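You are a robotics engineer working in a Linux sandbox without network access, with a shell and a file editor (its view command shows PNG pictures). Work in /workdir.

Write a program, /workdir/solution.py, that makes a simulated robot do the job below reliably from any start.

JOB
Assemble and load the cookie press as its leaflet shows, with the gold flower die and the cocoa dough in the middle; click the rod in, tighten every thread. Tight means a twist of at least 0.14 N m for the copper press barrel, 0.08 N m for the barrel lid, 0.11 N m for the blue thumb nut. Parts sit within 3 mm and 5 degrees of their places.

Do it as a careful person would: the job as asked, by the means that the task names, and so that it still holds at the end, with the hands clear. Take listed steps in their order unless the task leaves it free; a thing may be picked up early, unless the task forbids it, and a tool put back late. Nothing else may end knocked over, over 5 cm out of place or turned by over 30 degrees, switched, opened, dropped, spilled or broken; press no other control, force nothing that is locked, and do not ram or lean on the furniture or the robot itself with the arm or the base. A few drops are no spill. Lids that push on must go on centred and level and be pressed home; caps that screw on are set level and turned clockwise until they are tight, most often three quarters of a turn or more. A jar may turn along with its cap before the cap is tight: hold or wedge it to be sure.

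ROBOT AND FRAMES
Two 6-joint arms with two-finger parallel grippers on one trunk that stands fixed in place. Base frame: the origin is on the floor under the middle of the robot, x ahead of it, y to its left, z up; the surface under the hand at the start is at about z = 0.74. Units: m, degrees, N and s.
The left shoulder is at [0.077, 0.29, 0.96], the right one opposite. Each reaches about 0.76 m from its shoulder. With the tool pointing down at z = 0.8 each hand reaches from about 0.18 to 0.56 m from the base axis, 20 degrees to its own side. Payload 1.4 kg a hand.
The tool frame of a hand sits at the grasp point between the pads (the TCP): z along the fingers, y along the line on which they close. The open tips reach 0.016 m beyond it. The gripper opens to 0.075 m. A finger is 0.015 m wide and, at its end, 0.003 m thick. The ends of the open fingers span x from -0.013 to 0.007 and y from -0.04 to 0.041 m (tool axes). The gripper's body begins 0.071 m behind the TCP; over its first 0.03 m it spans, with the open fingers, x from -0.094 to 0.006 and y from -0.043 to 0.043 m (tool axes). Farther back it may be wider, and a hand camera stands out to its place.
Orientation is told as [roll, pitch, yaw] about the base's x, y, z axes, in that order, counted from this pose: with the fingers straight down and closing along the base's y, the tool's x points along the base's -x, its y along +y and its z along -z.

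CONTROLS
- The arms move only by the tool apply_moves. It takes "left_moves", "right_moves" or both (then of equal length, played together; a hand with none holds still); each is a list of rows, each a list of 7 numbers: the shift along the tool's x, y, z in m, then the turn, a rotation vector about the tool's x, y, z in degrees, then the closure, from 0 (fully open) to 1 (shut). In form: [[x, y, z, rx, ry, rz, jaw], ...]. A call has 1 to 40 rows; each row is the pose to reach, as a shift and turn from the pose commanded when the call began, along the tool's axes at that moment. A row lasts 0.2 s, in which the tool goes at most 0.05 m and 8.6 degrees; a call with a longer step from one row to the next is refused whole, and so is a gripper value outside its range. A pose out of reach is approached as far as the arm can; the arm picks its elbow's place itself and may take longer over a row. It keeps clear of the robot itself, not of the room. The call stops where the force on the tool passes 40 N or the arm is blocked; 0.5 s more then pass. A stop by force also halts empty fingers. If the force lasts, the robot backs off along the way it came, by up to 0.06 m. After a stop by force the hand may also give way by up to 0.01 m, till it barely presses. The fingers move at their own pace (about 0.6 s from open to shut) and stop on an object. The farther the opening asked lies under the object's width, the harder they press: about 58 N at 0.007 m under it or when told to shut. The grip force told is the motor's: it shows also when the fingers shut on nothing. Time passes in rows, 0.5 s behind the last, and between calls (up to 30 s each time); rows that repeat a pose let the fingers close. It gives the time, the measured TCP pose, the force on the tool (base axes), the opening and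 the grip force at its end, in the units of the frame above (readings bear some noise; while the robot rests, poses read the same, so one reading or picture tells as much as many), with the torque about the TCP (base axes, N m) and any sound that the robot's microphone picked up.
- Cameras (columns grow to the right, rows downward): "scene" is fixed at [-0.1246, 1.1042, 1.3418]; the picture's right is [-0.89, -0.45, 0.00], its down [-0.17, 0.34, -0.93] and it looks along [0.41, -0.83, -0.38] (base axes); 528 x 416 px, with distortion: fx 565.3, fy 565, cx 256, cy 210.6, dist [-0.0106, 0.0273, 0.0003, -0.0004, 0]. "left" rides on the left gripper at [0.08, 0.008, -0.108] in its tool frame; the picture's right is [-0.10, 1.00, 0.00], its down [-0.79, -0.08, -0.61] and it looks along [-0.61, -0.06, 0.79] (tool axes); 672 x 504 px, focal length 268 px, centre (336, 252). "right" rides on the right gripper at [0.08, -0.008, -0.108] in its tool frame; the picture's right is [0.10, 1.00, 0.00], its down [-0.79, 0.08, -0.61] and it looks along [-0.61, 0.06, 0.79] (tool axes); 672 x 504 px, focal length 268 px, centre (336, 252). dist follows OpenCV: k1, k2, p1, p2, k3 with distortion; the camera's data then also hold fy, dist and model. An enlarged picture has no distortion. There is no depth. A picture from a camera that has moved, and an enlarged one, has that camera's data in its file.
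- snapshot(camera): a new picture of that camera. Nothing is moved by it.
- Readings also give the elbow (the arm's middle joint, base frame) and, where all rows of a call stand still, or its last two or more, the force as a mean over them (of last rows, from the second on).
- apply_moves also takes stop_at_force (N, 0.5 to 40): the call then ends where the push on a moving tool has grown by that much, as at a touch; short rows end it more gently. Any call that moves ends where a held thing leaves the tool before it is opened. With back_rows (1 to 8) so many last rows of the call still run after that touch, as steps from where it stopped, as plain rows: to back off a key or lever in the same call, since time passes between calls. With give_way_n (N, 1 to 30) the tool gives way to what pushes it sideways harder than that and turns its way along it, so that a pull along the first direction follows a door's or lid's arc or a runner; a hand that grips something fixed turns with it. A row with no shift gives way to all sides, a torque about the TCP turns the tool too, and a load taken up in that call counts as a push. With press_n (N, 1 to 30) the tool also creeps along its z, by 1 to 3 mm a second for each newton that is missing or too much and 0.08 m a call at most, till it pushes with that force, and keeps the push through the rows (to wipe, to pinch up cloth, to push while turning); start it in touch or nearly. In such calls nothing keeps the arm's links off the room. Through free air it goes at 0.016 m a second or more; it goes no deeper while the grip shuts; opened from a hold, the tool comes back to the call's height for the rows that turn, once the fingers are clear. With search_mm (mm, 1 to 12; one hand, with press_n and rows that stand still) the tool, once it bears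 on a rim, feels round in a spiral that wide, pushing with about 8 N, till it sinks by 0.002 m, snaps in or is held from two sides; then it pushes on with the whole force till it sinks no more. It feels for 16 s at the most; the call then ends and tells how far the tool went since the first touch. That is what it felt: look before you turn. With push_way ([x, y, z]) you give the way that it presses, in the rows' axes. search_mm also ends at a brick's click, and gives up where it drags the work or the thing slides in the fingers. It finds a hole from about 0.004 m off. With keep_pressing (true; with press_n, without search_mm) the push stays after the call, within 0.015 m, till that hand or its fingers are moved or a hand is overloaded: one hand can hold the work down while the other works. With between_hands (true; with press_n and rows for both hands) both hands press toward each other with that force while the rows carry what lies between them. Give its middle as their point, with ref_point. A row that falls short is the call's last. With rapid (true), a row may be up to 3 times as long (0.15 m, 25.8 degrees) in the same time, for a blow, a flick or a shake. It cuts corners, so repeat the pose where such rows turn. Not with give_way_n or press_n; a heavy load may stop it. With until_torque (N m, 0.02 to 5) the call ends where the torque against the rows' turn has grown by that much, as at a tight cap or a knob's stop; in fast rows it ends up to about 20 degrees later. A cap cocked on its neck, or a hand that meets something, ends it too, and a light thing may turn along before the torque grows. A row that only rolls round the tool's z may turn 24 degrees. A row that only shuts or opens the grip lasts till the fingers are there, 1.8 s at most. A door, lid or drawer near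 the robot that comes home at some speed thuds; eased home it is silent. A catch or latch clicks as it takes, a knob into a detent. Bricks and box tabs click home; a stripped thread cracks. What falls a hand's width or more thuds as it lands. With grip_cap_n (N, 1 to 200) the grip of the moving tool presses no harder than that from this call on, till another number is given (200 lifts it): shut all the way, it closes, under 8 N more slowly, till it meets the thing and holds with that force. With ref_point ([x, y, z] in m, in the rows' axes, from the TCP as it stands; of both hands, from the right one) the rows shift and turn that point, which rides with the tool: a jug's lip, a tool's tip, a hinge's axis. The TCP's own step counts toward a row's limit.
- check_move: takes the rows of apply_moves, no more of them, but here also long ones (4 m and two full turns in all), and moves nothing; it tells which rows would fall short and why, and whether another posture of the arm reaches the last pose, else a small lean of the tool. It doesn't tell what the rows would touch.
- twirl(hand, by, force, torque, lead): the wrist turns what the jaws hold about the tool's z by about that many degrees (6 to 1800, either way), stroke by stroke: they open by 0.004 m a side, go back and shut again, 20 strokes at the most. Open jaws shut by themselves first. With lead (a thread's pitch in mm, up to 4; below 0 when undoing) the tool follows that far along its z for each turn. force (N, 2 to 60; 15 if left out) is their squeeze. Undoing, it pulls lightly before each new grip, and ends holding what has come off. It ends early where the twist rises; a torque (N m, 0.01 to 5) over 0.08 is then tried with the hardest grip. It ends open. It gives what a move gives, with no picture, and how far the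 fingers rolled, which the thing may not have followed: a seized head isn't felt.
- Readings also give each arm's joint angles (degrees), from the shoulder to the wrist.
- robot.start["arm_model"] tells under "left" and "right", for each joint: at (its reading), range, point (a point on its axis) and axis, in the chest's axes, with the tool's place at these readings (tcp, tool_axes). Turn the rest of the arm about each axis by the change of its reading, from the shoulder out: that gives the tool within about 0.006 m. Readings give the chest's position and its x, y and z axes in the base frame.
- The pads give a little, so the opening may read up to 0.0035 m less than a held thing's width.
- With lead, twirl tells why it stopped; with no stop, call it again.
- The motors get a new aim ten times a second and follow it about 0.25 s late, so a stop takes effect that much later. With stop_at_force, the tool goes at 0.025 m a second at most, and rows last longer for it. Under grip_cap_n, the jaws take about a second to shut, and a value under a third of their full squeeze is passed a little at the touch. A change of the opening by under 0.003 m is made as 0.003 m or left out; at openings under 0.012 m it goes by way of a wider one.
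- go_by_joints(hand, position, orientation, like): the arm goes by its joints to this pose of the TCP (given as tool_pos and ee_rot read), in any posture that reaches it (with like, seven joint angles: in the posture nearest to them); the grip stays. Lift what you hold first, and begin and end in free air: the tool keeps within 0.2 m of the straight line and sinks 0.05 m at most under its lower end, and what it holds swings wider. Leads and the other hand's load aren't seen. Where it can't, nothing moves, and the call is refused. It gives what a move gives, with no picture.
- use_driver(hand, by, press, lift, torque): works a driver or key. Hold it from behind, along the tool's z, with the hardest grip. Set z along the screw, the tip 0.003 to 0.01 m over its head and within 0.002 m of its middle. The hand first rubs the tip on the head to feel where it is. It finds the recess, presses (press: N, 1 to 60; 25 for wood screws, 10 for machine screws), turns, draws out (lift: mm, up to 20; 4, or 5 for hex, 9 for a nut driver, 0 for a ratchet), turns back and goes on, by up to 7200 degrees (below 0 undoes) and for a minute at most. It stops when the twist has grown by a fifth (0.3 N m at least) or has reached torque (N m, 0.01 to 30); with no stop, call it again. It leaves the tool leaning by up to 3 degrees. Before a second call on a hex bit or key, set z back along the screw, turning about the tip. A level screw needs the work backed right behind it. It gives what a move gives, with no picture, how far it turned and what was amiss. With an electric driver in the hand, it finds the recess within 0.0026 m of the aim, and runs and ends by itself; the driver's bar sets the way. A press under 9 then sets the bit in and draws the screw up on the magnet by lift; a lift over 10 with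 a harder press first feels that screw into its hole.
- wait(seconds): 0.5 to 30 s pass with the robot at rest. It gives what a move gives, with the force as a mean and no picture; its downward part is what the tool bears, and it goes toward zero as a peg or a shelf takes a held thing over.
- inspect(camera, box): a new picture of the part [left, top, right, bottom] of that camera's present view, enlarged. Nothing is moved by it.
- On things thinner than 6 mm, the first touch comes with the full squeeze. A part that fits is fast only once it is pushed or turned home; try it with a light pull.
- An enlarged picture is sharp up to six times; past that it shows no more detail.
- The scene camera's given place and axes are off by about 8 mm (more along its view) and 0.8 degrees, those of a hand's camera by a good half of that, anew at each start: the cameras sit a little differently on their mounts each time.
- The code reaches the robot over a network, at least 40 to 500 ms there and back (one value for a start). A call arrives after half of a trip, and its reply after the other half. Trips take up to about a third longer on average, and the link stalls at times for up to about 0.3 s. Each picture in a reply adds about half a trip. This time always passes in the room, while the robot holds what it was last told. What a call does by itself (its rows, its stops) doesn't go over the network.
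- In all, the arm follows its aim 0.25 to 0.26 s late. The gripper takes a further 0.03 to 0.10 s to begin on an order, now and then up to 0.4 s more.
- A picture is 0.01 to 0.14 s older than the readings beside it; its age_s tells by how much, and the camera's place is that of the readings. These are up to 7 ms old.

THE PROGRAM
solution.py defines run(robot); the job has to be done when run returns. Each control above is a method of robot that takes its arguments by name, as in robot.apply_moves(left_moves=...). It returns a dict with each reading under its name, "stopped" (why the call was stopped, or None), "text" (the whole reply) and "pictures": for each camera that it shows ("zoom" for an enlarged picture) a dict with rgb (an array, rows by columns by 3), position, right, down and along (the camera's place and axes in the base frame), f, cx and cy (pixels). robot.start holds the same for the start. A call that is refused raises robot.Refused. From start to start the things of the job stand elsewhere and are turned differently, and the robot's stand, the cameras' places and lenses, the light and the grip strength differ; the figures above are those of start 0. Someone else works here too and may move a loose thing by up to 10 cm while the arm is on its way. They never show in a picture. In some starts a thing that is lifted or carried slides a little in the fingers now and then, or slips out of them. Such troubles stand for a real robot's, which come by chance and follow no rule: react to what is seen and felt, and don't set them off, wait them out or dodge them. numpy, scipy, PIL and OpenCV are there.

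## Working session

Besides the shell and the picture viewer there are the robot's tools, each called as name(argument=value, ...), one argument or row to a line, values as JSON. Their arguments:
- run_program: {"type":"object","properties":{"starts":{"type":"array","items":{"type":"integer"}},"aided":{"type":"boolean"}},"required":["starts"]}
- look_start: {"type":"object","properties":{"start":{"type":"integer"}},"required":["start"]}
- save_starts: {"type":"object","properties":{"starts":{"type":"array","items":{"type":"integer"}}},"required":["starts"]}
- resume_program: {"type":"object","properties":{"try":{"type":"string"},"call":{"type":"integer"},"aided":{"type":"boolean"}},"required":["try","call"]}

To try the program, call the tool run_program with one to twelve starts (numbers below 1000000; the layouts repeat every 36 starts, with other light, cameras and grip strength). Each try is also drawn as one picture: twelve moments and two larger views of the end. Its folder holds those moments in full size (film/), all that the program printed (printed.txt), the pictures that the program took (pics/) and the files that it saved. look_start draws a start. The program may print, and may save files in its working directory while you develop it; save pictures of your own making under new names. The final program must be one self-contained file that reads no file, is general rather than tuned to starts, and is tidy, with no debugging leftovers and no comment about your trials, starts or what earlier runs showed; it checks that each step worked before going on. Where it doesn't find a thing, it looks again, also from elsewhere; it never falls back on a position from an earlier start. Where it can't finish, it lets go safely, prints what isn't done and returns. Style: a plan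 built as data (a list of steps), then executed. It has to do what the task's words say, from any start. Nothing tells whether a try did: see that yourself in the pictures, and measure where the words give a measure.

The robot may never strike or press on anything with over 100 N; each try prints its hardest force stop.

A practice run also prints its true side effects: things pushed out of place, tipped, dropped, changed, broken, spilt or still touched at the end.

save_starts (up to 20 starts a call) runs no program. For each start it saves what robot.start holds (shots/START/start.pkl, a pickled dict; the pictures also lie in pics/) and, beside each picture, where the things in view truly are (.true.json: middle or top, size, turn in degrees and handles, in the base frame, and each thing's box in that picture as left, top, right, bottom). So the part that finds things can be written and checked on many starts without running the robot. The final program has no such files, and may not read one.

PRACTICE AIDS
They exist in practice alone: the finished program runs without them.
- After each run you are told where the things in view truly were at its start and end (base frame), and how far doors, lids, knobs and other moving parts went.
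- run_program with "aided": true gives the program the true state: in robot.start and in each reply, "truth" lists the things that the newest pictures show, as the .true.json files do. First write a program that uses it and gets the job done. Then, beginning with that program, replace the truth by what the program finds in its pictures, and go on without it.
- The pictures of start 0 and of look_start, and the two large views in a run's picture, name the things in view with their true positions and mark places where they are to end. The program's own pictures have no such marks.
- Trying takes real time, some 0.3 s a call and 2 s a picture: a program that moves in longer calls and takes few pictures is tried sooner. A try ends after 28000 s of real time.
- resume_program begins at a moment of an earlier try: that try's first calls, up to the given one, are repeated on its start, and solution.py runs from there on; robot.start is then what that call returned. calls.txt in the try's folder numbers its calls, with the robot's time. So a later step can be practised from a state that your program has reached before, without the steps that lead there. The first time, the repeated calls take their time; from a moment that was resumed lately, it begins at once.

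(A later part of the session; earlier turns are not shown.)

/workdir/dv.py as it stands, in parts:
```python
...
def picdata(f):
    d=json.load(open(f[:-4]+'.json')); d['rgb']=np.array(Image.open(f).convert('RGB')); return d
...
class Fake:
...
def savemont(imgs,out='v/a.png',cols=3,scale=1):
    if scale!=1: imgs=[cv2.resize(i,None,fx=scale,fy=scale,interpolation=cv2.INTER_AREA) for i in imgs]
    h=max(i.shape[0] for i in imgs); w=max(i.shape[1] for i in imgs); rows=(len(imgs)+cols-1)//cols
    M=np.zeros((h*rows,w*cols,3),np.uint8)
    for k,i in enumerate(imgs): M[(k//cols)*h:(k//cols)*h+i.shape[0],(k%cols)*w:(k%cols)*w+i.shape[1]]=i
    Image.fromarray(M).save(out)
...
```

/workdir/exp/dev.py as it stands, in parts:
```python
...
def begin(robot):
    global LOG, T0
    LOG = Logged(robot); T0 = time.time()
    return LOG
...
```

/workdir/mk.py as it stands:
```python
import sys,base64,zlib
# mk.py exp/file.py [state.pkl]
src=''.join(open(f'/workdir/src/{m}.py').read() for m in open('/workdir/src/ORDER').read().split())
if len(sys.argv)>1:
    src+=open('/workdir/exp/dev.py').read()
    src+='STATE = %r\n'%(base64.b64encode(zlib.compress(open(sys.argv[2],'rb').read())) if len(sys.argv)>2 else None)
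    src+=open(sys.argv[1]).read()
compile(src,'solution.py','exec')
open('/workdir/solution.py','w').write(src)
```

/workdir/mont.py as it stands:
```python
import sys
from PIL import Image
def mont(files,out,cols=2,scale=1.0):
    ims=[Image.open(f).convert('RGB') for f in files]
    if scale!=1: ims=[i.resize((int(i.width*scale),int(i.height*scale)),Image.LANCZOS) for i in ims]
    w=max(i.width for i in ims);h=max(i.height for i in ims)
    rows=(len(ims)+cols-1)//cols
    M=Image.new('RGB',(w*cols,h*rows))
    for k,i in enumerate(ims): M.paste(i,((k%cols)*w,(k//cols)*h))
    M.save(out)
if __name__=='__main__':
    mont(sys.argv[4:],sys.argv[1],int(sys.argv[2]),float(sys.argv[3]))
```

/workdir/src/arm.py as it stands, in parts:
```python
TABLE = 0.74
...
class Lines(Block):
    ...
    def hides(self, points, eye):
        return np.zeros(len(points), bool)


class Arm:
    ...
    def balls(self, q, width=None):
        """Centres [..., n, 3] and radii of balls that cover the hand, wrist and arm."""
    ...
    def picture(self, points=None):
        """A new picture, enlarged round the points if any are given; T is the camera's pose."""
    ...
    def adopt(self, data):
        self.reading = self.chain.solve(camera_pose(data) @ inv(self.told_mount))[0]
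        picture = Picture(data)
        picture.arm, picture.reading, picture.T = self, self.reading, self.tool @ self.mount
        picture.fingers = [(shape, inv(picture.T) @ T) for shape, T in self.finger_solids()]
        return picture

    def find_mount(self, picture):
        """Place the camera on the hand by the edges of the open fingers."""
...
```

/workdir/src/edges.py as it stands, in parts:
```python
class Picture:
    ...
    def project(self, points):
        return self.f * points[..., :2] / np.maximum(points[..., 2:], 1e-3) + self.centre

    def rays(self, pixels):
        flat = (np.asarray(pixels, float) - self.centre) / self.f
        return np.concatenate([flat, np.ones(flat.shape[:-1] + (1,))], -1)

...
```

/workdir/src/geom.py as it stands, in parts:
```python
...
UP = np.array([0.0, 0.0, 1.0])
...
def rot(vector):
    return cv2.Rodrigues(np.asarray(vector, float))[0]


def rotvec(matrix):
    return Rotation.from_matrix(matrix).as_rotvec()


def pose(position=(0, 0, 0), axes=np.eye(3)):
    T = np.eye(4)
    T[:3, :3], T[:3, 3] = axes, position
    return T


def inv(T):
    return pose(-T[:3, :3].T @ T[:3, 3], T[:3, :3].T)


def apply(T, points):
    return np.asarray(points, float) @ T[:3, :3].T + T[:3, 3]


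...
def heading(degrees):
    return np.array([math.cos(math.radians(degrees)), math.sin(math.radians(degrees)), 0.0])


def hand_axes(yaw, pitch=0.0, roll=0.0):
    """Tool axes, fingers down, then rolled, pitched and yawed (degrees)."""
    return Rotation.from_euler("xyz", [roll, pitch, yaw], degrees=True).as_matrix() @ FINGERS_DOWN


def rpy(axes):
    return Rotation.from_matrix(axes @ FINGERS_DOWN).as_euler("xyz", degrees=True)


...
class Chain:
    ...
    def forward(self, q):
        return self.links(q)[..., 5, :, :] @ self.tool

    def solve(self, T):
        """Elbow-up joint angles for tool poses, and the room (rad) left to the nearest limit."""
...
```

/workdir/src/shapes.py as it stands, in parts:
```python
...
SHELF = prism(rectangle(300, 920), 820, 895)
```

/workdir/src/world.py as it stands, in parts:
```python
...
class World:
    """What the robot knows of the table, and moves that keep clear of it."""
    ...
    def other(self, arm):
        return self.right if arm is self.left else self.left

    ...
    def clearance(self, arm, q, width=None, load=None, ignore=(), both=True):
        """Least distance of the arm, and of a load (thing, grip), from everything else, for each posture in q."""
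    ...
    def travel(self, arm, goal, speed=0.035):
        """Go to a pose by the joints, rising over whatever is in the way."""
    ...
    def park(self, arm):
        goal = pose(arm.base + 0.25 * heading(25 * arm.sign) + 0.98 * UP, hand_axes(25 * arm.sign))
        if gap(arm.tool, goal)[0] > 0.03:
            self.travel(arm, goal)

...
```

```bash
cd /workdir && cat > t26.py <<'E'
from dv import *
d=pickle.load(open('shots/0/start.pkl','rb'))
class R: start=d
W=World(R); rng=np.random.default_rng(1)
gx,gy=np.meshgrid(np.arange(0.21,0.74,0.035),np.arange(-0.22,0.53,0.035)); G=np.c_[gx.ravel(),gy.ravel(),np.full(gx.size,0.75)]
# hand mask
p=picdata('shots/0/pics/000_left.png'); 
def view(arm,q):
    C=arm.chain.forward(q)@arm.mount; s=apply(inv(C),G); px=267.6*s[:,:2]/np.maximum(s[:,2:],1e-3)+[336,252]
    ok=(s[:,2]>0.05)&(px[:,0]>30)&(px[:,0]<642)&(px[:,1]>30)&(px[:,1]<330)
    u=np.abs(px[:,0]-336); ok&=~((px[:,1]>200+np.abs(u-72)*np.where(u>72,0.9,3))&(u<230))
    ok&=~SHELF.hides(G,C[:3,3])
    r=np.linalg.norm(s,axis=1); cos=(C[2,3]-0.75)/r
    return ok*np.minimum((0.33/r)**1.0,1.2)*cos**1.5,s,C
def jac(arm,q,ok):
    out=[]; pts=G[ok]
    def f(x):
        C=pose(x[9:12],rot([x[12],x[13],0]))@arm.chain.forward(q+x[:6])@pose(axes=rot(x[6:9]))@arm.mount; s=apply(inv(C),pts); return (s[:,:2]/s[:,2:]).ravel()
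    f0=f(np.zeros(14)); J=np.array([(f(1e-5*e)-f0)/1e-5 for e in np.eye(14)]).T/0.004
    return J.T@J*0.04
for arm in W.arms:
    cands=[]
    while len(cands)<2500:
        az=rng.uniform(-60,25) if arm.sign>0 else rng.uniform(-10,70); r=rng.uniform(0.22,0.48); z=rng.uniform(0.93,1.1)
        T=pose(arm.base+r*heading(az)+z*UP,hand_axes(az,rng.uniform(-45,10),rng.uniform(-25,25))@rot(UP*rng.uniform(-1.7,1.7)))
        q,room=arm.chain.solve(T)
        if room<0.1: continue
        q=np.radians(np.rint(np.degrees(q)))
        c,rad=arm.balls(q)
        if (c[:,2]-rad).min()<0.9 or (c[:,0]+rad).max()>0.54 or W.clearance(arm,q[None],both=False)[0]<0.03: continue
        v,s,C=view(arm,q)
        if v.sum()<25: continue
        cands.append((q,v,jac(arm,q,v>0.2),(c[:,2]-rad).min()))
    prior=np.diag(np.r_[[0.035]*6,[0.004]*3,[0.004]*3,[0.01]*2]**-2)
    wt=np.where(arm.sign*(G[:,1]-0.13)>-0.2,1,0.4)
    work=[arm.chain.solve(pose(arm.base+r*heading(-arm.sign*az)+z*UP,hand_axes(-arm.sign*az+y,-l)))[0] for r,az,z,y,l in [(0.3,25,0.86,90,0),(0.3,25,0.95,-90,0),(0.3,25,0.86,0,20),(0.4,0,0.76,0,0),(0.55,20,0.76,0,25),(0.3,25,0.82,0,45)]]
    def Jw(q):
        f=lambda x:pose(x[9:12],rot([x[12],x[13],0]))@arm.chain.forward(q+x[:6]); T=f(np.zeros(14))
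        return np.array([np.r_[(f(1e-5*e)[:3,3]-T[:3,3])/0.002,rotvec(f(1e-5*e)[:3,:3]@T[:3,:3].T)/0.005]/1e-5 for e in np.eye(14)]).T
    JW=np.vstack([Jw(q) for q in work]); Q=JW.T@JW/len(work)
    def score(S):
        v=sum(cands[k][1] for k in S); hi=sum([cands[k][1] for k in S if cands[k][3]>0.99],0*v); I=prior+sum(cands[k][2] for k in S)
        return np.average(np.log(0.2+v),weights=wt)+0.25*np.average(np.log(0.2+hi),weights=wt)-0.25*math.log(np.trace(np.linalg.solve(I,Q)))
    S=list(range(9))
    for it in range(2):
        for i in range(len(S)):
            S[i]=max((k for k in range(len(cands)) if k not in S[:i]+S[i+1:]),key=lambda k:score(S[:i]+[k]+S[i+1:]))
    print(arm.side,score(S))
    for k in sorted(S,key=lambda k:cands[k][0][5]):
        q=cands[k][0]; T=arm.chain.forward(q); print(tuple(np.rint(np.degrees(q)).astype(int).tolist()),T[:3,3],rpy(T[:3,:3]).round(),'%.2f %.0f'%(cands[k][3],cands[k][1].sum()))
    print((sum(cands[k][1]>0.25 for k in S)).reshape(gx.shape).T[::-2,::-1])
E
time python3 t26.py
```

```text
left 1.1508251848919755
(2, 14, 76, 71, 101, -87) [0.46 0.36 1.06] [ 20.   9. -86.] 1.03 99
(60, -7, 109, 74, 119, -69) [0.28 0.15 1.03] [  15.   25. -125.] 1.01 102
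(13, 2, 91, 80, 92, -13) [0.32 0.26 1.03] [  4.  -6. -26.] 1.01 105
(12, 23, 65, 81, 83, -13) [0.42 0.21 1.03] [ -4. -12. -25.] 1.01 96
(38, -6, 85, 81, 98, 21) [0.27 0.14 1.09] [ -0. -21. -16.] 1.05 91
(-3, 8, 88, 77, 81, 34) [0.36 0.27 1.02] [-11.  -1.  37.] 0.99 103
(22, -10, 101, 81, 87, 39) [0.25 0.18 1.03] [-7. -4. 17.] 1.01 106
(40, 11, 85, 80, 94, 73) [0.29 0.07 1.01] [-3. -5. 33.] 0.99 103
(3, 20, 61, 80, 74, 83) [0.46 0.19 1.09] [-21.  13.  75.] 1.04 102
[[2 3 3 4 4 4 3 3 3 1 1 3 3 4 3 3 1 1 0 0 0 0]
 [3 4 5 5 5 5 4 5 4 3 6 6 6 5 4 4 4 3 2 0 0 0]
 [2 3 5 6 6 6 7 7 8 8 9 9 7 7 7 6 5 4 3 2 2 1]
 [3 3 4 5 5 5 7 8 9 9 9 9 9 8 6 6 6 6 6 6 2 2]
 [3 4 4 3 4 4 6 8 9 8 8 8 8 6 7 6 6 5 5 5 5 4]
 [3 5 5 5 7 8 6 6 6 8 8 8 8 7 5 5 5 5 5 5 4 3]
 [3 5 6 6 6 7 7 7 7 6 5 6 7 6 6 5 5 5 5 4 4 2]
 [3 6 6 6 6 6 6 5 6 5 5 5 4 4 4 3 4 4 4 3 3 1]]
right 1.0635321683673493
(45, 1, 101, 51, 112, -82) [ 0.39 -0.11  1.04] [-31.  16. 117.] 1.01 85
(62, 8, 82, 64, 114, -80) [ 0.34 -0.01  1.09] [-31.  16. 132.] 1.05 109
(20, 11, 72, 78, 87, -47) [ 0.4  -0.2   1.07] [-12. -15.  69.] 1.05 87
(37, 20, 69, 76, 88, -16) [ 0.36 -0.08  1.03] [ -2. -15.  54.] 1.01 93
(41, 37, 41, 81, 76, 37) [0.36 0.05 1.05] [24. -9.  5.] 1.02 97
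(34, 28, 60, 81, 66, 50) [0.34 0.   1.05] [ 24.  11. -11.] 1.02 110
(39, 18, 76, 79, 80, 50) [ 0.29 -0.03  1.02] [ 12.   3. -10.] 1.00 106
(13, 9, 88, 70, 60, 53) [ 0.36 -0.12  1.05] [ 29.  15. -33.] 1.02 97
(58, 20, 66, 74, 90, 54) [0.25 0.06 1.05] [ 16. -12.   2.] 1.02 102
[[0 0 0 0 0 0 0 0 1 1 3 3 3 2 2 3 4 5 5 4 3 2]
 [0 0 0 0 0 0 1 2 2 3 5 4 4 5 7 5 6 5 5 5 4 3]
 [0 0 0 0 1 2 2 2 4 6 6 7 7 7 8 7 7 6 6 6 5 3]
 [0 0 0 2 3 4 5 5 6 6 7 8 9 8 8 8 8 8 7 5 5 3]
 [0 0 1 3 4 5 6 6 7 7 7 8 9 9 9 8 8 8 8 7 5 5]
 [0 0 3 4 4 4 5 6 6 7 7 8 8 9 9 9 8 8 9 7 7 6]
 [0 2 3 4 4 5 6 6 6 6 7 9 8 6 6 7 7 6 7 7 7 5]
 [0 2 3 3 3 4 5 5 5 6 6 5 5 5 5 7 6 6 6 6 4 3]]
real	0m25.727s
user	0m25.382s
sys	0m0.168s
```

```bash
cd /workdir && cat > exp/s1.py <<'E'
POST={'left':[(2,14,76,71,101,-87),(60,-7,109,74,119,-69),(13,2,91,80,92,-13),(12,23,65,81,83,-13),(38,-6,85,81,98,21),(-3,8,88,77,81,34),(22,-10,101,81,87,39),(40,11,85,80,94,73),(3,20,61,80,74,83),
   (10,46,58,76,90,55),(45,45,58,76,100,-40),(-11,45,60,80,75,-80)],
 'right':[(45,1,101,51,112,-82),(62,8,82,64,114,-80),(20,11,72,78,87,-47),(37,20,69,76,88,-16),(41,37,41,81,76,37),(34,28,60,81,66,50),(39,18,76,79,80,50),(13,9,88,70,60,53),(58,20,66,74,90,54),
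   (35,46,58,76,90,55),(57,45,58,76,100,-40),(22,45,60,80,75,-80)]}
def run(robot):
    robot = begin(robot); W = World(robot)
    for arm in W.arms[::-1]:
        W.park(W.other(arm))
        for q in np.radians(POST[arm.side]):
            W.travel(arm, arm.chain.forward(q)); p = arm.picture()
    print('real %.0f' % (time.time() - T0))
E
python3 mk.py exp/s1.py
```

```text
(no output)
```

run_program(
  starts=[1,2,3,4,5,6,7,8,9,10,11,12],
)

```text
start 1: the program ran to its end; ended at 127 s after 50 calls; force stops 0; side effects: none; picture: runs/059_start1/film.png
truly, at the start (base frame, m): cookie press foot middle [0.667, 0.067, 0.756], turned 80.0 degrees; flower die middle [0.442, 0.259, 0.763], turned -92.0 degrees; honey dough round middle [0.484, -0.145, 0.759], turned -99.0 degrees; cocoa dough round middle [0.428, -0.1, 0.759], turned -99.0 degrees; honey dough round middle [0.417, -0.17, 0.759], turned -99.0 degrees; press piston middle [0.497, 0.131, 0.753], turned -121.0 degrees; press handle middle [0.467, 0.026, 0.746], turned -175.0 degrees; copper press barrel middle [0.646, 0.234, 0.765], turned -56.0 degrees; piston rod middle [0.595, -0.054, 0.795], turned -67.0 degrees; barrel lid middle [0.465, 0.346, 0.751], turned -107.0 degrees; blue thumb nut middle [0.43, 0.099, 0.748], turned -132.0 degrees; dough plate middle [0.443, -0.138, 0.746], turned -99.0 degrees; star die middle [0.362, 0.262, 0.763], turned -92.0 degrees; die holder middle [0.442, 0.259, 0.75], turned -92.0 degrees; rod holder middle [0.595, -0.054, 0.756], turned -67.0 degrees; sugar bee middle [0.595, 0.46, 0.764], turned 0.0 degrees
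truly, at the end (base frame, m): cookie press foot middle [0.667, 0.067, 0.756], turned 80.0 degrees; flower die middle [0.442, 0.259, 0.763], turned -92.0 degrees; honey dough round middle [0.484, -0.145, 0.759], turned -99.0 degrees; cocoa dough round middle [0.428, -0.1, 0.759], turned -99.0 degrees; honey dough round middle [0.417, -0.17, 0.759], turned -99.0 degrees; press piston middle [0.497, 0.131, 0.753], turned -121.0 degrees; press handle middle [0.467, 0.026, 0.746], turned -175.0 degrees; copper press barrel middle [0.646, 0.234, 0.765], turned -56.0 degrees; piston rod middle [0.595, -0.054, 0.795], turned -67.0 degrees; barrel lid middle [0.465, 0.346, 0.751], turned -107.0 degrees; blue thumb nut middle [0.43, 0.099, 0.748], turned -132.0 degrees; sugar bee middle [0.595, 0.46, 0.764], turned 0.0 degrees; ribbon die middle [0.522, 0.257, 0.763], turned -92.0 degrees; die holder middle [0.442, 0.259, 0.75], turned -92.0 degrees; sugar flower middle [0.595, 0.505, 0.762], turned 0.0 degrees; star die middle [0.362, 0.262, 0.763], turned -92.0 degrees
real 105

start 2: the program ran to its end; ended at 106 s after 50 calls; force stops 0; side effects: none; picture: runs/059_start2/film.png
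truly, at the start (base frame, m): cookie press foot middle [0.445, 0.074, 0.756], turned -89.0 degrees; flower die middle [0.484, 0.31, 0.763], turned -93.0 degrees; honey dough round middle [0.467, -0.103, 0.759], turned -87.0 degrees; cocoa dough round middle [0.403, -0.071, 0.759], turned -87.0 degrees; honey dough round middle [0.407, -0.142, 0.759], turned -87.0 degrees; press piston middle [0.693, 0.267, 0.753], turned 150.0 degrees; press handle middle [0.695, -0.088, 0.746], turned 159.0 degrees; copper press barrel middle [0.492, 0.422, 0.765], turned 141.0 degrees; piston rod middle [0.618, 0.035, 0.795], turned -93.0 degrees; barrel lid middle [0.579, 0.228, 0.751], turned -5.0 degrees; blue thumb nut middle [0.347, 0.026, 0.748], turned -75.0 degrees; dough plate middle [0.426, -0.106, 0.746], turned -87.0 degrees; star die middle [0.404, 0.314, 0.763], turned -93.0 degrees; die holder middle [0.484, 0.31, 0.75], turned -93.0 degrees; sugar bee middle [0.595, 0.51, 0.764], turned 0.0 degrees; ribbon die middle [0.564, 0.306, 0.763], turned -93.0 degrees
truly, at the end (base frame, m): cookie press foot middle [0.445, 0.074, 0.756], turned -89.0 degrees; flower die middle [0.484, 0.31, 0.763], turned -93.0 degrees; honey dough round middle [0.467, -0.103, 0.759], turned -87.0 degrees; cocoa dough round middle [0.403, -0.071, 0.759], turned -87.0 degrees; honey dough round middle [0.407, -0.142, 0.759], turned -87.0 degrees; press piston middle [0.693, 0.267, 0.753], turned 150.0 degrees; press handle middle [0.695, -0.088, 0.746], turned 159.0 degrees; copper press barrel middle [0.492, 0.422, 0.765], turned 141.0 degrees; piston rod middle [0.618, 0.035, 0.795], turned -93.0 degrees; barrel lid middle [0.579, 0.228, 0.751], turned -5.0 degrees; blue thumb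 nut middle [0.347, 0.026, 0.748], turned -75.0 degrees; die holder middle [0.484, 0.31, 0.75], turned -93.0 degrees; star die middle [0.404, 0.314, 0.763], turned -93.0 degrees; ribbon die middle [0.564, 0.306, 0.763], turned -93.0 degrees; honey-topped comb cake middle [0.68, 0.586, 0.756], turned -90.0 degrees; pick holder middle [0.595, 0.645, 0.752], turned -90.0 degrees
real 94

start 3: the program ran to its end; ended at 107 s after 50 calls; force stops 0; side effects: none; picture: runs/059_start3/film.png
truly, at the start (base frame, m): cookie press foot middle [0.469, 0.137, 0.756], turned 152.0 degrees; flower die middle [0.485, 0.322, 0.763], turned -90.0 degrees; honey dough round middle [0.497, -0.088, 0.759], turned -91.0 degrees; cocoa dough round middle [0.436, -0.051, 0.759], turned -91.0 degrees; honey dough round middle [0.435, -0.122, 0.759], turned -91.0 degrees; press piston middle [0.423, 0.422, 0.753], turned -57.0 degrees; press handle middle [0.675, 0.021, 0.746], turned 65.0 degrees; copper press barrel middle [0.598, 0.19, 0.765], turned -47.0 degrees; piston rod middle [0.588, -0.04, 0.795], turned -88.0 degrees; barrel lid middle [0.37, 0.24, 0.751], turned 87.0 degrees; blue thumb nut middle [0.482, 0.036, 0.748], turned 32.0 degrees; star die middle [0.405, 0.322, 0.763], turned -90.0 degrees; dough plate middle [0.456, -0.087, 0.746], turned -91.0 degrees; die holder middle [0.485, 0.322, 0.75], turned -90.0 degrees; sugar bee middle [0.595, 0.51, 0.764], turned 0.0 degrees; ribbon die middle [0.565, 0.322, 0.763], turned -90.0 degrees
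truly, at the end (base frame, m): cookie press foot middle [0.469, 0.137, 0.756], turned 152.0 degrees; flower die middle [0.485, 0.322, 0.763], turned -90.0 degrees; honey dough round middle [0.497, -0.088, 0.759], turned -91.0 degrees; cocoa dough round middle [0.436, -0.051, 0.759], turned -91.0 degrees; honey dough round middle [0.435, -0.122, 0.759], turned -91.0 degrees; press piston middle [0.423, 0.422, 0.753], turned -57.0 degrees; press handle middle [0.675, 0.021, 0.746], turned 65.0 degrees; copper press barrel middle [0.598, 0.19, 0.765], turned -47.0 degrees; piston rod middle [0.588, -0.04, 0.795], turned -88.0 degrees; barrel lid middle [0.37, 0.24, 0.751], turned 87.0 degrees; blue thumb nut middle [0.482, 0.036, 0.748], turned 32.0 degrees; die holder middle [0.485, 0.322, 0.75], turned -90.0 degrees; star die middle [0.405, 0.322, 0.763], turned -90.0 degrees; ribbon die middle [0.565, 0.322, 0.763], turned -90.0 degrees; honey-topped comb cake middle [0.68, 0.586, 0.756], turned -90.0 degrees; pick holder middle [0.595, 0.645, 0.752], turned -90.0 degrees
real 90

start 4: the program ran to its end; ended at 114 s after 50 calls; force stops 0; side effects: none; picture: runs/059_start4/film.png
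truly, at the start (base frame, m): cookie press foot middle [0.404, 0.074, 0.756], turned -175.0 degrees; flower die middle [0.396, 0.369, 0.763], turned -91.0 degrees; honey dough round middle [0.366, -0.102, 0.759], turned -101.0 degrees; cocoa dough round middle [0.312, -0.056, 0.759], turned -101.0 degrees; honey dough round middle [0.299, -0.126, 0.759], turned -101.0 degrees; press piston middle [0.515, 0.087, 0.753], turned -83.0 degrees; press handle middle [0.604, -0.112, 0.746], turned -19.0 degrees; copper press barrel middle [0.53, 0.21, 0.765], turned 46.0 degrees; piston rod middle [0.561, -0.018, 0.795], turned -83.0 degrees; barrel lid middle [0.312, 0.196, 0.751], turned -14.0 degrees; blue thumb nut middle [0.42, 0.178, 0.748], turned 113.0 degrees; dough plate middle [0.326, -0.095, 0.746], turned -101.0 degrees; star die middle [0.316, 0.37, 0.763], turned -91.0 degrees; rod holder middle [0.561, -0.018, 0.756], turned -83.0 degrees; die holder middle [0.396, 0.369, 0.75], turned -91.0 degrees; ribbon die middle [0.476, 0.368, 0.763], turned -91.0 degrees
truly, at the end (base frame, m): cookie press foot middle [0.404, 0.074, 0.756], turned -175.0 degrees; flower die middle [0.396, 0.369, 0.763], turned -91.0 degrees; honey dough round middle [0.366, -0.102, 0.759], turned -101.0 degrees; cocoa dough round middle [0.312, -0.056, 0.759], turned -101.0 degrees; honey dough round middle [0.299, -0.126, 0.759], turned -101.0 degrees; press piston middle [0.515, 0.087, 0.753], turned -83.0 degrees; press handle middle [0.604, -0.112, 0.746], turned -19.0 degrees; copper press barrel middle [0.53, 0.21, 0.765], turned 46.0 degrees; piston rod middle [0.561, -0.018, 0.795], turned -83.0 degrees; barrel lid middle [0.312, 0.196, 0.751], turned -14.0 degrees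; blue thumb nut middle [0.42, 0.178, 0.748], turned 113.0 degrees; ribbon die middle [0.476, 0.368, 0.763], turned -91.0 degrees; die holder middle [0.396, 0.369, 0.75], turned -91.0 degrees; sugar bee middle [0.495, 0.51, 0.764], turned 0.0 degrees; star die middle [0.316, 0.37, 0.763], turned -91.0 degrees; sugar flower middle [0.495, 0.555, 0.762], turned 0.0 degrees
real 97

start 5: the program ran to its end; ended at 104 s after 49 calls; force stops 0; side effects: none; picture: runs/059_start5/film.png
truly, at the start (base frame, m): cookie press foot middle [0.572, -0.137, 0.756], turned 54.0 degrees; flower die middle [0.422, 0.176, 0.763], turned -100.0 degrees; honey dough round middle [0.376, -0.182, 0.759], turned -90.0 degrees; cocoa dough round middle [0.314, -0.146, 0.759], turned -90.0 degrees; honey dough round middle [0.314, -0.218, 0.759], turned -90.0 degrees; press piston middle [0.393, 0.036, 0.753], turned -57.0 degrees; press handle middle [0.589, -0.022, 0.746], turned -66.0 degrees; copper press barrel middle [0.44, 0.325, 0.765], turned 8.0 degrees; piston rod middle [0.456, -0.044, 0.795], turned -87.0 degrees; barrel lid middle [0.229, 0.016, 0.751], turned -57.0 degrees; blue thumb nut middle [0.213, -0.199, 0.748], turned 65.0 degrees; sugar bee middle [0.495, 0.41, 0.764], turned 0.0 degrees; sugar flower middle [0.495, 0.455, 0.762], turned 0.0 degrees; dough plate middle [0.335, -0.182, 0.746], turned -90.0 degrees; sugar bee middle [0.495, 0.5, 0.764], turned 0.0 degrees; star die middle [0.343, 0.19, 0.763], turned -100.0 degrees
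truly, at the end (base frame, m): cookie press foot middle [0.572, -0.137, 0.756], turned 54.0 degrees; flower die middle [0.422, 0.176, 0.763], turned -100.0 degrees; honey dough round middle [0.376, -0.182, 0.759], turned -90.0 degrees; cocoa dough round middle [0.314, -0.146, 0.759], turned -90.0 degrees; honey dough round middle [0.314, -0.218, 0.759], turned -90.0 degrees; press piston middle [0.393, 0.036, 0.753], turned -57.0 degrees; press handle middle [0.589, -0.022, 0.746], turned -66.0 degrees; copper press barrel middle [0.44, 0.325, 0.765], turned 8.0 degrees; piston rod middle [0.456, -0.044, 0.795], turned -87.0 degrees; barrel lid middle [0.229, 0.016, 0.751], turned -57.0 degrees; blue thumb nut middle [0.213, -0.199, 0.748], turned 65.0 degrees; sugar bee middle [0.495, 0.41, 0.764], turned 0.0 degrees; sugar flower middle [0.495, 0.455, 0.762], turned 0.0 degrees; sugar bee middle [0.495, 0.5, 0.764], turned 0.0 degrees; honey-topped comb cake middle [0.58, 0.486, 0.756], turned -90.0 degrees; sugar flower middle [0.495, 0.545, 0.762], turned 0.0 degrees
real 89

start 6: the program ran to its end; ended at 109 s after 50 calls; force stops 0; side effects: none; picture: runs/059_start6/film.png
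truly, at the start (base frame, m): cookie press foot middle [0.444, 0.049, 0.756], turned 152.0 degrees; flower die middle [0.452, 0.28, 0.763], turned -88.0 degrees; honey dough round middle [0.447, -0.124, 0.759], turned -101.0 degrees; cocoa dough round middle [0.393, -0.078, 0.759], turned -101.0 degrees; honey dough round middle [0.38, -0.148, 0.759], turned -101.0 degrees; press piston middle [0.466, 0.383, 0.753], turned -42.0 degrees; press handle middle [0.635, -0.172, 0.746], turned -93.0 degrees; copper press barrel middle [0.609, 0.048, 0.765], turned -64.0 degrees; piston rod middle [0.573, -0.053, 0.795], turned -88.0 degrees; barrel lid middle [0.552, 0.177, 0.751], turned -43.0 degrees; blue thumb nut middle [0.407, 0.2, 0.748], turned -99.0 degrees; star die middle [0.372, 0.277, 0.763], turned -88.0 degrees; dough plate middle [0.406, -0.117, 0.746], turned -101.0 degrees; die holder middle [0.452, 0.28, 0.75], turned -88.0 degrees; ribbon die middle [0.532, 0.283, 0.763], turned -88.0 degrees; rod holder middle [0.573, -0.053, 0.756], turned -88.0 degrees
truly, at the end (base frame, m): cookie press foot middle [0.444, 0.049, 0.756], turned 152.0 degrees; flower die middle [0.452, 0.28, 0.763], turned -88.0 degrees; honey dough round middle [0.447, -0.124, 0.759], turned -101.0 degrees; cocoa dough round middle [0.393, -0.078, 0.759], turned -101.0 degrees; honey dough round middle [0.38, -0.148, 0.759], turned -101.0 degrees; press piston middle [0.466, 0.383, 0.753], turned -42.0 degrees; press handle middle [0.635, -0.172, 0.746], turned -93.0 degrees; copper press barrel middle [0.609, 0.048, 0.765], turned -64.0 degrees; piston rod middle [0.573, -0.053, 0.795], turned -88.0 degrees; barrel lid middle [0.552, 0.177, 0.751], turned -43.0 degrees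; blue thumb nut middle [0.407, 0.2, 0.748], turned -99.0 degrees; sugar bee middle [0.545, 0.46, 0.764], turned 0.0 degrees; ribbon die middle [0.532, 0.283, 0.763], turned -88.0 degrees; die holder middle [0.452, 0.28, 0.75], turned -88.0 degrees; star die middle [0.372, 0.277, 0.763], turned -88.0 degrees; honey-topped comb cake middle [0.63, 0.536, 0.756], turned -90.0 degrees
real 95

start 7: the program ran to its end; ended at 110 s after 50 calls; force stops 0; side effects: none; picture: runs/059_start7/film.png
truly, at the start (base frame, m): cookie press foot middle [0.458, 0.019, 0.756], turned -114.0 degrees; flower die middle [0.435, 0.272, 0.763], turned -90.0 degrees; honey dough round middle [0.397, -0.141, 0.759], turned -89.0 degrees; cocoa dough round middle [0.335, -0.107, 0.759], turned -89.0 degrees; honey dough round middle [0.336, -0.178, 0.759], turned -89.0 degrees; press piston middle [0.548, 0.385, 0.753], turned 41.0 degrees; press handle middle [0.559, -0.202, 0.746], turned -33.0 degrees; copper press barrel middle [0.446, 0.186, 0.765], turned 21.0 degrees; piston rod middle [0.57, -0.072, 0.795], turned -72.0 degrees; barrel lid middle [0.331, 0.014, 0.751], turned 71.0 degrees; blue thumb nut middle [0.338, 0.097, 0.748], turned -56.0 degrees; dough plate middle [0.356, -0.142, 0.746], turned -89.0 degrees; star die middle [0.355, 0.272, 0.763], turned -90.0 degrees; die holder middle [0.435, 0.272, 0.75], turned -90.0 degrees; rod holder middle [0.57, -0.072, 0.756], turned -72.0 degrees; ribbon die middle [0.515, 0.272, 0.763], turned -90.0 degrees
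truly, at the end (base frame, m): cookie press foot middle [0.458, 0.019, 0.756], turned -114.0 degrees; flower die middle [0.435, 0.272, 0.763], turned -90.0 degrees; honey dough round middle [0.397, -0.141, 0.759], turned -89.0 degrees; cocoa dough round middle [0.335, -0.107, 0.759], turned -89.0 degrees; honey dough round middle [0.336, -0.178, 0.759], turned -89.0 degrees; press piston middle [0.548, 0.385, 0.753], turned 41.0 degrees; press handle middle [0.559, -0.202, 0.746], turned -33.0 degrees; copper press barrel middle [0.446, 0.186, 0.765], turned 21.0 degrees; piston rod middle [0.57, -0.072, 0.795], turned -72.0 degrees; barrel lid middle [0.331, 0.014, 0.751], turned 71.0 degrees; blue thumb nut middle [0.338, 0.097, 0.748], turned -56.0 degrees; sugar bee middle [0.545, 0.46, 0.764], turned 0.0 degrees; ribbon die middle [0.515, 0.272, 0.763], turned -90.0 degrees; die holder middle [0.435, 0.272, 0.75], turned -90.0 degrees; star die middle [0.355, 0.272, 0.763], turned -90.0 degrees; honey-topped comb cake middle [0.63, 0.536, 0.756], turned -90.0 degrees
real 97

start 8: the program ran to its end; ended at 119 s after 50 calls; force stops 0; side effects: none; picture: runs/059_start8/film.png
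truly, at the start (base frame, m): cookie press foot middle [0.473, 0.13, 0.756], turned 169.0 degrees; flower die middle [0.461, 0.271, 0.763], turned -76.0 degrees; honey dough round middle [0.458, -0.05, 0.759], turned -101.0 degrees; cocoa dough round middle [0.404, -0.003, 0.759], turned -101.0 degrees; honey dough round middle [0.391, -0.073, 0.759], turned -101.0 degrees; press piston middle [0.354, 0.167, 0.753], turned 146.0 degrees; press handle middle [0.578, 0.109, 0.746], turned -42.0 degrees; copper press barrel middle [0.659, 0.335, 0.765], turned -100.0 degrees; piston rod middle [0.573, 0.015, 0.795], turned -85.0 degrees; barrel lid middle [0.382, 0.377, 0.751], turned 170.0 degrees; blue thumb nut middle [0.566, -0.151, 0.748], turned 143.0 degrees; star die middle [0.383, 0.252, 0.763], turned -76.0 degrees; dough plate middle [0.418, -0.042, 0.746], turned -101.0 degrees; die holder middle [0.461, 0.271, 0.75], turned -76.0 degrees; ribbon die middle [0.539, 0.29, 0.763], turned -76.0 degrees; rod holder middle [0.573, 0.015, 0.756], turned -85.0 degrees
truly, at the end (base frame, m): cookie press foot middle [0.473, 0.13, 0.756], turned 169.0 degrees; flower die middle [0.461, 0.271, 0.763], turned -76.0 degrees; honey dough round middle [0.458, -0.05, 0.759], turned -101.0 degrees; cocoa dough round middle [0.404, -0.003, 0.759], turned -101.0 degrees; honey dough round middle [0.391, -0.073, 0.759], turned -101.0 degrees; press piston middle [0.354, 0.167, 0.753], turned 146.0 degrees; press handle middle [0.578, 0.109, 0.746], turned -42.0 degrees; copper press barrel middle [0.659, 0.335, 0.765], turned -100.0 degrees; piston rod middle [0.573, 0.015, 0.795], turned -85.0 degrees; barrel lid middle [0.382, 0.377, 0.751], turned 170.0 degrees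; blue thumb nut middle [0.566, -0.151, 0.748], turned 143.0 degrees; ribbon die middle [0.539, 0.29, 0.763], turned -76.0 degrees; die holder middle [0.461, 0.271, 0.75], turned -76.0 degrees; star die middle [0.383, 0.252, 0.763], turned -76.0 degrees; sugar bee middle [0.595, 0.51, 0.764], turned 0.0 degrees; sugar flower middle [0.595, 0.555, 0.762], turned 0.0 degrees
real 99

start 9: the program ran to its end; ended at 107 s after 50 calls; force stops 0; side effects: none; picture: runs/059_start9/film.png
truly, at the start (base frame, m): cookie press foot middle [0.368, 0.166, 0.756], turned -114.0 degrees; flower die middle [0.462, 0.36, 0.763], turned -58.0 degrees; honey dough round middle [0.415, -0.07, 0.759], turned -77.0 degrees; cocoa dough round middle [0.347, -0.048, 0.759], turned -77.0 degrees; honey dough round middle [0.363, -0.118, 0.759], turned -77.0 degrees; press piston middle [0.63, 0.109, 0.753], turned -19.0 degrees; press handle middle [0.563, -0.132, 0.746], turned 37.0 degrees; copper press barrel middle [0.583, 0.207, 0.765], turned 150.0 degrees; piston rod middle [0.591, -0.027, 0.795], turned -69.0 degrees; barrel lid middle [0.538, 0.08, 0.751], turned -115.0 degrees; blue thumb nut middle [0.3, 0.26, 0.748], turned -131.0 degrees; dough plate middle [0.375, -0.079, 0.746], turned -77.0 degrees; star die middle [0.394, 0.317, 0.763], turned -58.0 degrees; die holder middle [0.462, 0.36, 0.75], turned -58.0 degrees; ribbon die middle [0.529, 0.403, 0.763], turned -58.0 degrees; rod holder middle [0.591, -0.027, 0.756], turned -69.0 degrees
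truly, at the end (base frame, m): cookie press foot middle [0.368, 0.166, 0.756], turned -114.0 degrees; flower die middle [0.462, 0.36, 0.763], turned -58.0 degrees; honey dough round middle [0.415, -0.07, 0.759], turned -77.0 degrees; cocoa dough round middle [0.347, -0.048, 0.759], turned -77.0 degrees; honey dough round middle [0.363, -0.118, 0.759], turned -77.0 degrees; press piston middle [0.63, 0.109, 0.753], turned -19.0 degrees; press handle middle [0.563, -0.132, 0.746], turned 37.0 degrees; copper press barrel middle [0.583, 0.207, 0.765], turned 150.0 degrees; piston rod middle [0.591, -0.027, 0.795], turned -69.0 degrees; barrel lid middle [0.538, 0.08, 0.751], turned -115.0 degrees; blue thumb nut middle [0.3, 0.26, 0.748], turned -131.0 degrees; ribbon die middle [0.529, 0.403, 0.763], turned -58.0 degrees; die holder middle [0.462, 0.36, 0.75], turned -58.0 degrees; star die middle [0.394, 0.317, 0.763], turned -58.0 degrees; honey-topped comb cake middle [0.63, 0.586, 0.756], turned -90.0 degrees; pick holder middle [0.545, 0.645, 0.752], turned -90.0 degrees
real 89

start 10: the program ran to its end; ended at 112 s after 50 calls; force stops 0; side effects: none; picture: runs/059_start10/film.png
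truly, at the start (base frame, m): cookie press foot middle [0.572, 0.155, 0.756], turned 82.0 degrees; flower die middle [0.491, 0.308, 0.763], turned -88.0 degrees; honey dough round middle [0.431, -0.045, 0.759], turned -95.0 degrees; cocoa dough round middle [0.373, -0.004, 0.759], turned -95.0 degrees; honey dough round middle [0.367, -0.075, 0.759], turned -95.0 degrees; press piston middle [0.322, 0.168, 0.753], turned -61.0 degrees; press handle middle [0.54, -0.103, 0.746], turned 147.0 degrees; copper press barrel middle [0.291, 0.332, 0.765], turned -100.0 degrees; piston rod middle [0.565, -0.013, 0.795], turned -95.0 degrees; barrel lid middle [0.411, 0.15, 0.751], turned -38.0 degrees; blue thumb nut middle [0.268, 0.029, 0.748], turned -115.0 degrees; dough plate middle [0.39, -0.041, 0.746], turned -95.0 degrees; star die middle [0.411, 0.305, 0.763], turned -88.0 degrees; rod holder middle [0.565, -0.013, 0.756], turned -95.0 degrees; die holder middle [0.491, 0.308, 0.75], turned -88.0 degrees; ribbon die middle [0.571, 0.311, 0.763], turned -88.0 degrees
truly, at the end (base frame, m): cookie press foot middle [0.572, 0.155, 0.756], turned 82.0 degrees; flower die middle [0.491, 0.308, 0.763], turned -88.0 degrees; honey dough round middle [0.431, -0.045, 0.759], turned -95.0 degrees; cocoa dough round middle [0.373, -0.004, 0.759], turned -95.0 degrees; honey dough round middle [0.367, -0.075, 0.759], turned -95.0 degrees; press piston middle [0.322, 0.168, 0.753], turned -61.0 degrees; press handle middle [0.54, -0.103, 0.746], turned 147.0 degrees; copper press barrel middle [0.291, 0.332, 0.765], turned -100.0 degrees; piston rod middle [0.565, -0.013, 0.795], turned -95.0 degrees; barrel lid middle [0.411, 0.15, 0.751], turned -38.0 degrees;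 blue thumb nut middle [0.268, 0.029, 0.748], turned -115.0 degrees; star die middle [0.411, 0.305, 0.763], turned -88.0 degrees; die holder middle [0.491, 0.308, 0.75], turned -88.0 degrees; ribbon die middle [0.571, 0.311, 0.763], turned -88.0 degrees; sugar bee middle [0.545, 0.56, 0.764], turned 0.0 degrees; sugar flower middle [0.545, 0.605, 0.762], turned 0.0 degrees
real 99

start 11: the program ran to its end; ended at 121 s after 50 calls; force stops 0; side effects: none; picture: runs/059_start11/film.png
truly, at the start (base frame, m): cookie press foot middle [0.304, 0.153, 0.756], turned -156.0 degrees; flower die middle [0.49, 0.291, 0.763], turned -88.0 degrees; honey dough round middle [0.424, -0.103, 0.759], turned -92.0 degrees; cocoa dough round middle [0.363, -0.065, 0.759], turned -92.0 degrees; honey dough round middle [0.361, -0.136, 0.759], turned -92.0 degrees; press piston middle [0.405, 0.209, 0.753], turned 45.0 degrees; press handle middle [0.569, -0.205, 0.746], turned 160.0 degrees; copper press barrel middle [0.59, 0.002, 0.765], turned -46.0 degrees; piston rod middle [0.528, -0.114, 0.795], turned -80.0 degrees; barrel lid middle [0.568, 0.127, 0.751], turned 45.0 degrees; blue thumb nut middle [0.443, 0.057, 0.748], turned -53.0 degrees; dough plate middle [0.383, -0.102, 0.746], turned -92.0 degrees; rod holder middle [0.528, -0.114, 0.756], turned -80.0 degrees; star die middle [0.41, 0.288, 0.763], turned -88.0 degrees; die holder middle [0.49, 0.291, 0.75], turned -88.0 degrees; ribbon die middle [0.57, 0.294, 0.763], turned -88.0 degrees
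truly, at the end (base frame, m): cookie press foot middle [0.304, 0.153, 0.756], turned -156.0 degrees; flower die middle [0.49, 0.291, 0.763], turned -88.0 degrees; honey dough round middle [0.424, -0.103, 0.759], turned -92.0 degrees; cocoa dough round middle [0.363, -0.065, 0.759], turned -92.0 degrees; honey dough round middle [0.361, -0.136, 0.759], turned -92.0 degrees; press piston middle [0.405, 0.209, 0.753], turned 45.0 degrees; press handle middle [0.569, -0.205, 0.746], turned 160.0 degrees; copper press barrel middle [0.59, 0.002, 0.765], turned -46.0 degrees; piston rod middle [0.528, -0.114, 0.795], turned -80.0 degrees; barrel lid middle [0.568, 0.127, 0.751], turned 45.0 degrees; blue thumb nut middle [0.443, 0.057, 0.748], turned -53.0 degrees; sugar bee middle [0.545, 0.46, 0.764], turned 0.0 degrees; die holder middle [0.49, 0.291, 0.75], turned -88.0 degrees; star die middle [0.41, 0.288, 0.763], turned -88.0 degrees; ribbon die middle [0.57, 0.294, 0.763], turned -88.0 degrees; honey-topped comb cake middle [0.63, 0.536, 0.756], turned -90.0 degrees
real 103

start 12: the program ran to its end; ended at 115 s after 50 calls; force stops 0; side effects: none; picture: runs/059_start12/film.png
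truly, at the start (base frame, m): cookie press foot middle [0.453, 0.105, 0.756], turned 10.0 degrees; flower die middle [0.471, 0.326, 0.763], turned -89.0 degrees; honey dough round middle [0.442, -0.085, 0.759], turned -90.0 degrees; cocoa dough round middle [0.381, -0.05, 0.759], turned -90.0 degrees; honey dough round middle [0.381, -0.121, 0.759], turned -90.0 degrees; press piston middle [0.478, 0.211, 0.753], turned 72.0 degrees; press handle middle [0.349, 0.063, 0.746], turned -128.0 degrees; copper press barrel middle [0.661, 0.308, 0.765], turned 62.0 degrees; piston rod middle [0.555, 0.026, 0.795], turned -78.0 degrees; barrel lid middle [0.523, 0.415, 0.751], turned 19.0 degrees; blue thumb nut middle [0.626, 0.094, 0.748], turned 4.0 degrees; dough plate middle [0.401, -0.085, 0.746], turned -90.0 degrees; star die middle [0.391, 0.324, 0.763], turned -89.0 degrees; rod holder middle [0.555, 0.026, 0.756], turned -78.0 degrees; die holder middle [0.471, 0.326, 0.75], turned -89.0 degrees; ribbon die middle [0.551, 0.328, 0.763], turned -89.0 degrees
truly, at the end (base frame, m): cookie press foot middle [0.453, 0.105, 0.756], turned 10.0 degrees; flower die middle [0.471, 0.326, 0.763], turned -89.0 degrees; honey dough round middle [0.442, -0.085, 0.759], turned -90.0 degrees; cocoa dough round middle [0.381, -0.05, 0.759], turned -90.0 degrees; honey dough round middle [0.381, -0.121, 0.759], turned -90.0 degrees; press piston middle [0.478, 0.211, 0.753], turned 72.0 degrees; press handle middle [0.349, 0.063, 0.746], turned -128.0 degrees; copper press barrel middle [0.661, 0.308, 0.765], turned 62.0 degrees; piston rod middle [0.555, 0.026, 0.795], turned -78.0 degrees; barrel lid middle [0.523, 0.415, 0.751], turned 19.0 degrees; blue thumb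 nut middle [0.626, 0.094, 0.748], turned 4.0 degrees; ribbon die middle [0.551, 0.328, 0.763], turned -89.0 degrees; die holder middle [0.471, 0.326, 0.75], turned -89.0 degrees; star die middle [0.391, 0.324, 0.763], turned -89.0 degrees; sugar bee middle [0.595, 0.51, 0.764], turned 0.0 degrees; sugar flower middle [0.595, 0.555, 0.762], turned 0.0 degrees
real 96
```

```bash
cd /workdir; python3 mont.py v/a.png 4 0.6 $(for s in 1 2 3 4 5 6 7 8 9 10 11 12; do ls runs/059_start$s/pics/*_left.png | sed -n 5p; done)
```

```text
(no output)
```

View /workdir/v/a.png

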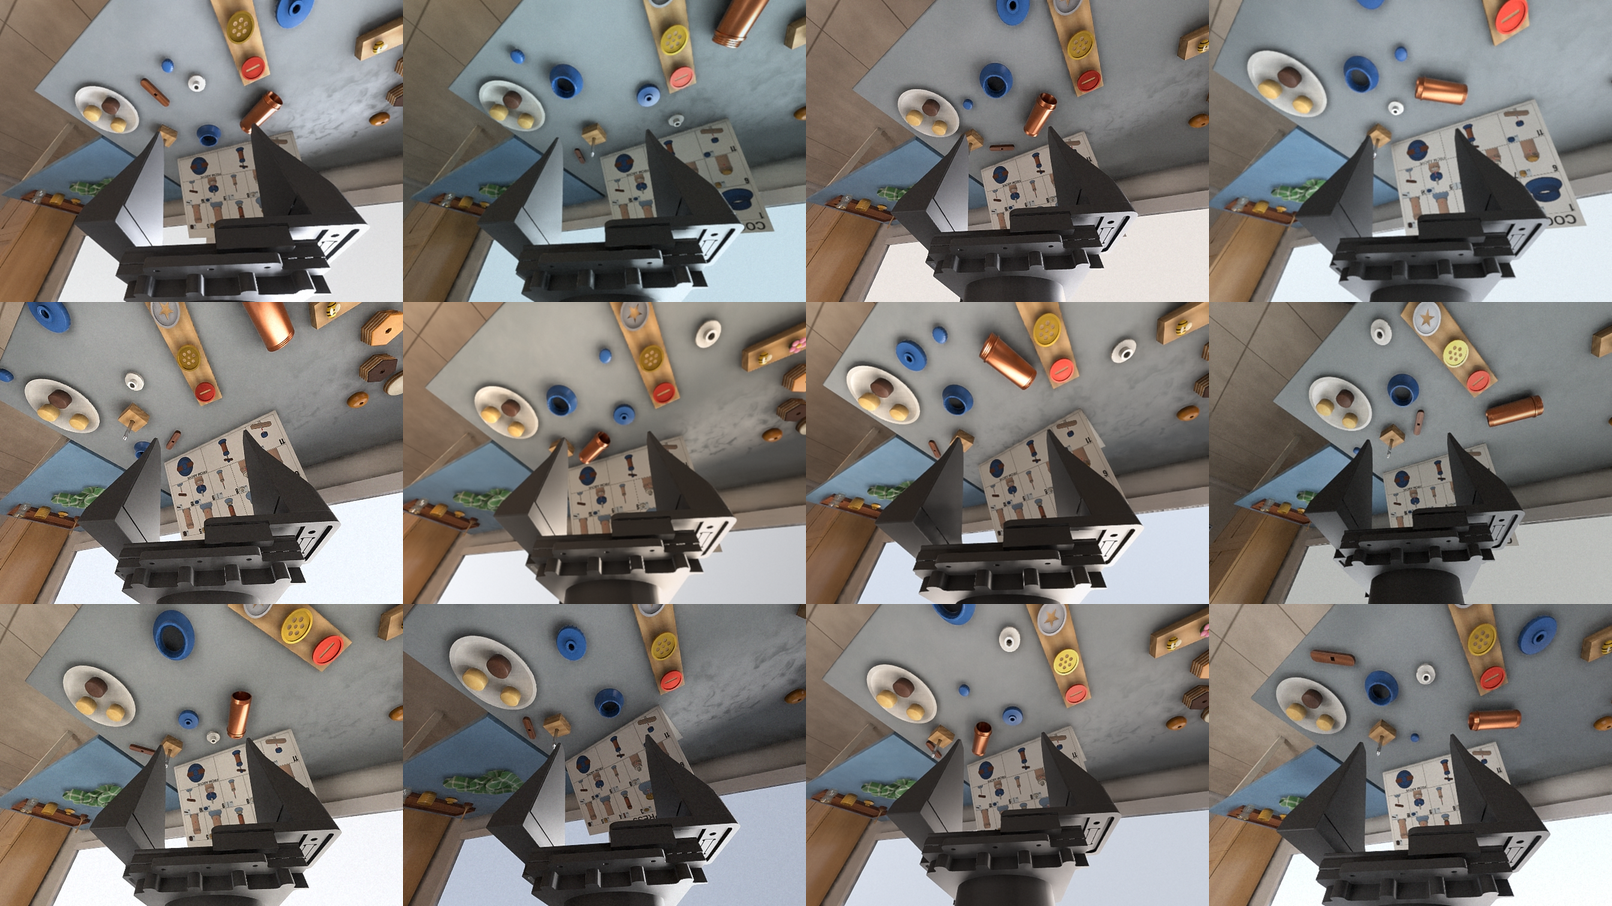

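```bash
cd /workdir && cat > sv.py <<'E'
from dv import *
from t24 import truth
def load(s,run='059'):
    run=f'runs/{run}_start{s}'; f=Fake(run); W=World(f)
    for arm in W.arms:
        if not arm.find_mount(arm.adopt(f.start['pictures'][arm.side])): print(s,'NO MOUNT',arm.side)
    pics=[]
    for fn in sorted(glob.glob(run+'/pics/*.png')):
        side=fn[:-4].split('_')[-1]
        if side=='scene' or '/000_' in fn: continue
        p=getattr(W,side).adopt(picdata(fn)); p.name=fn; pics.append(p)
    return W,pics
E
cat > t27.py <<'E'
from sv import *
def hand_mask(p):
    m=np.zeros(p.rgb.shape[:2],np.uint8)
    for shape,T in p.fingers: cv2.fillConvexPoly(m,cv2.convexHull(np.int32(p.project(apply(T,shape.corners)))),1)
    m[335:,110:610]=1
    return cv2.dilate(m,np.ones((9,9),np.uint8))>0
def ground(p,z):
    yy,xx=np.mgrid[:504,:672]; r=p.rays(np.dstack([xx,yy]))@p.T[:3,:3].T
    return p.T[:3,3]+r*((z-p.T[2,3])/np.minimum(r[...,2],-1e-3))[...,None]
ims=[]
for s in (2,6,10):
    W,pics=load(s)
    for p in (pics[1],pics[7],pics[13],pics[18]):
        g=ground(p,TABLE); m=hand_mask(p); core=(g[...,0]>.25)&(g[...,0]<.6)&(g[...,1]>-.1)&(g[...,1]<.45)&~m
        L=np.log(p.smooth+8); L=L-np.median(L[core],0)
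        im=np.dstack([128+150*(L[...,0]-L[...,1]),128+100*L.mean(-1),128+150*(L[...,2]-L[...,1])]); im[m]*=0.3
        ims.append(im.clip(0,255).astype(np.uint8))
savemont(ims,cols=4,scale=0.6)
E
python3 t27.py
```

```text
(no output)
```

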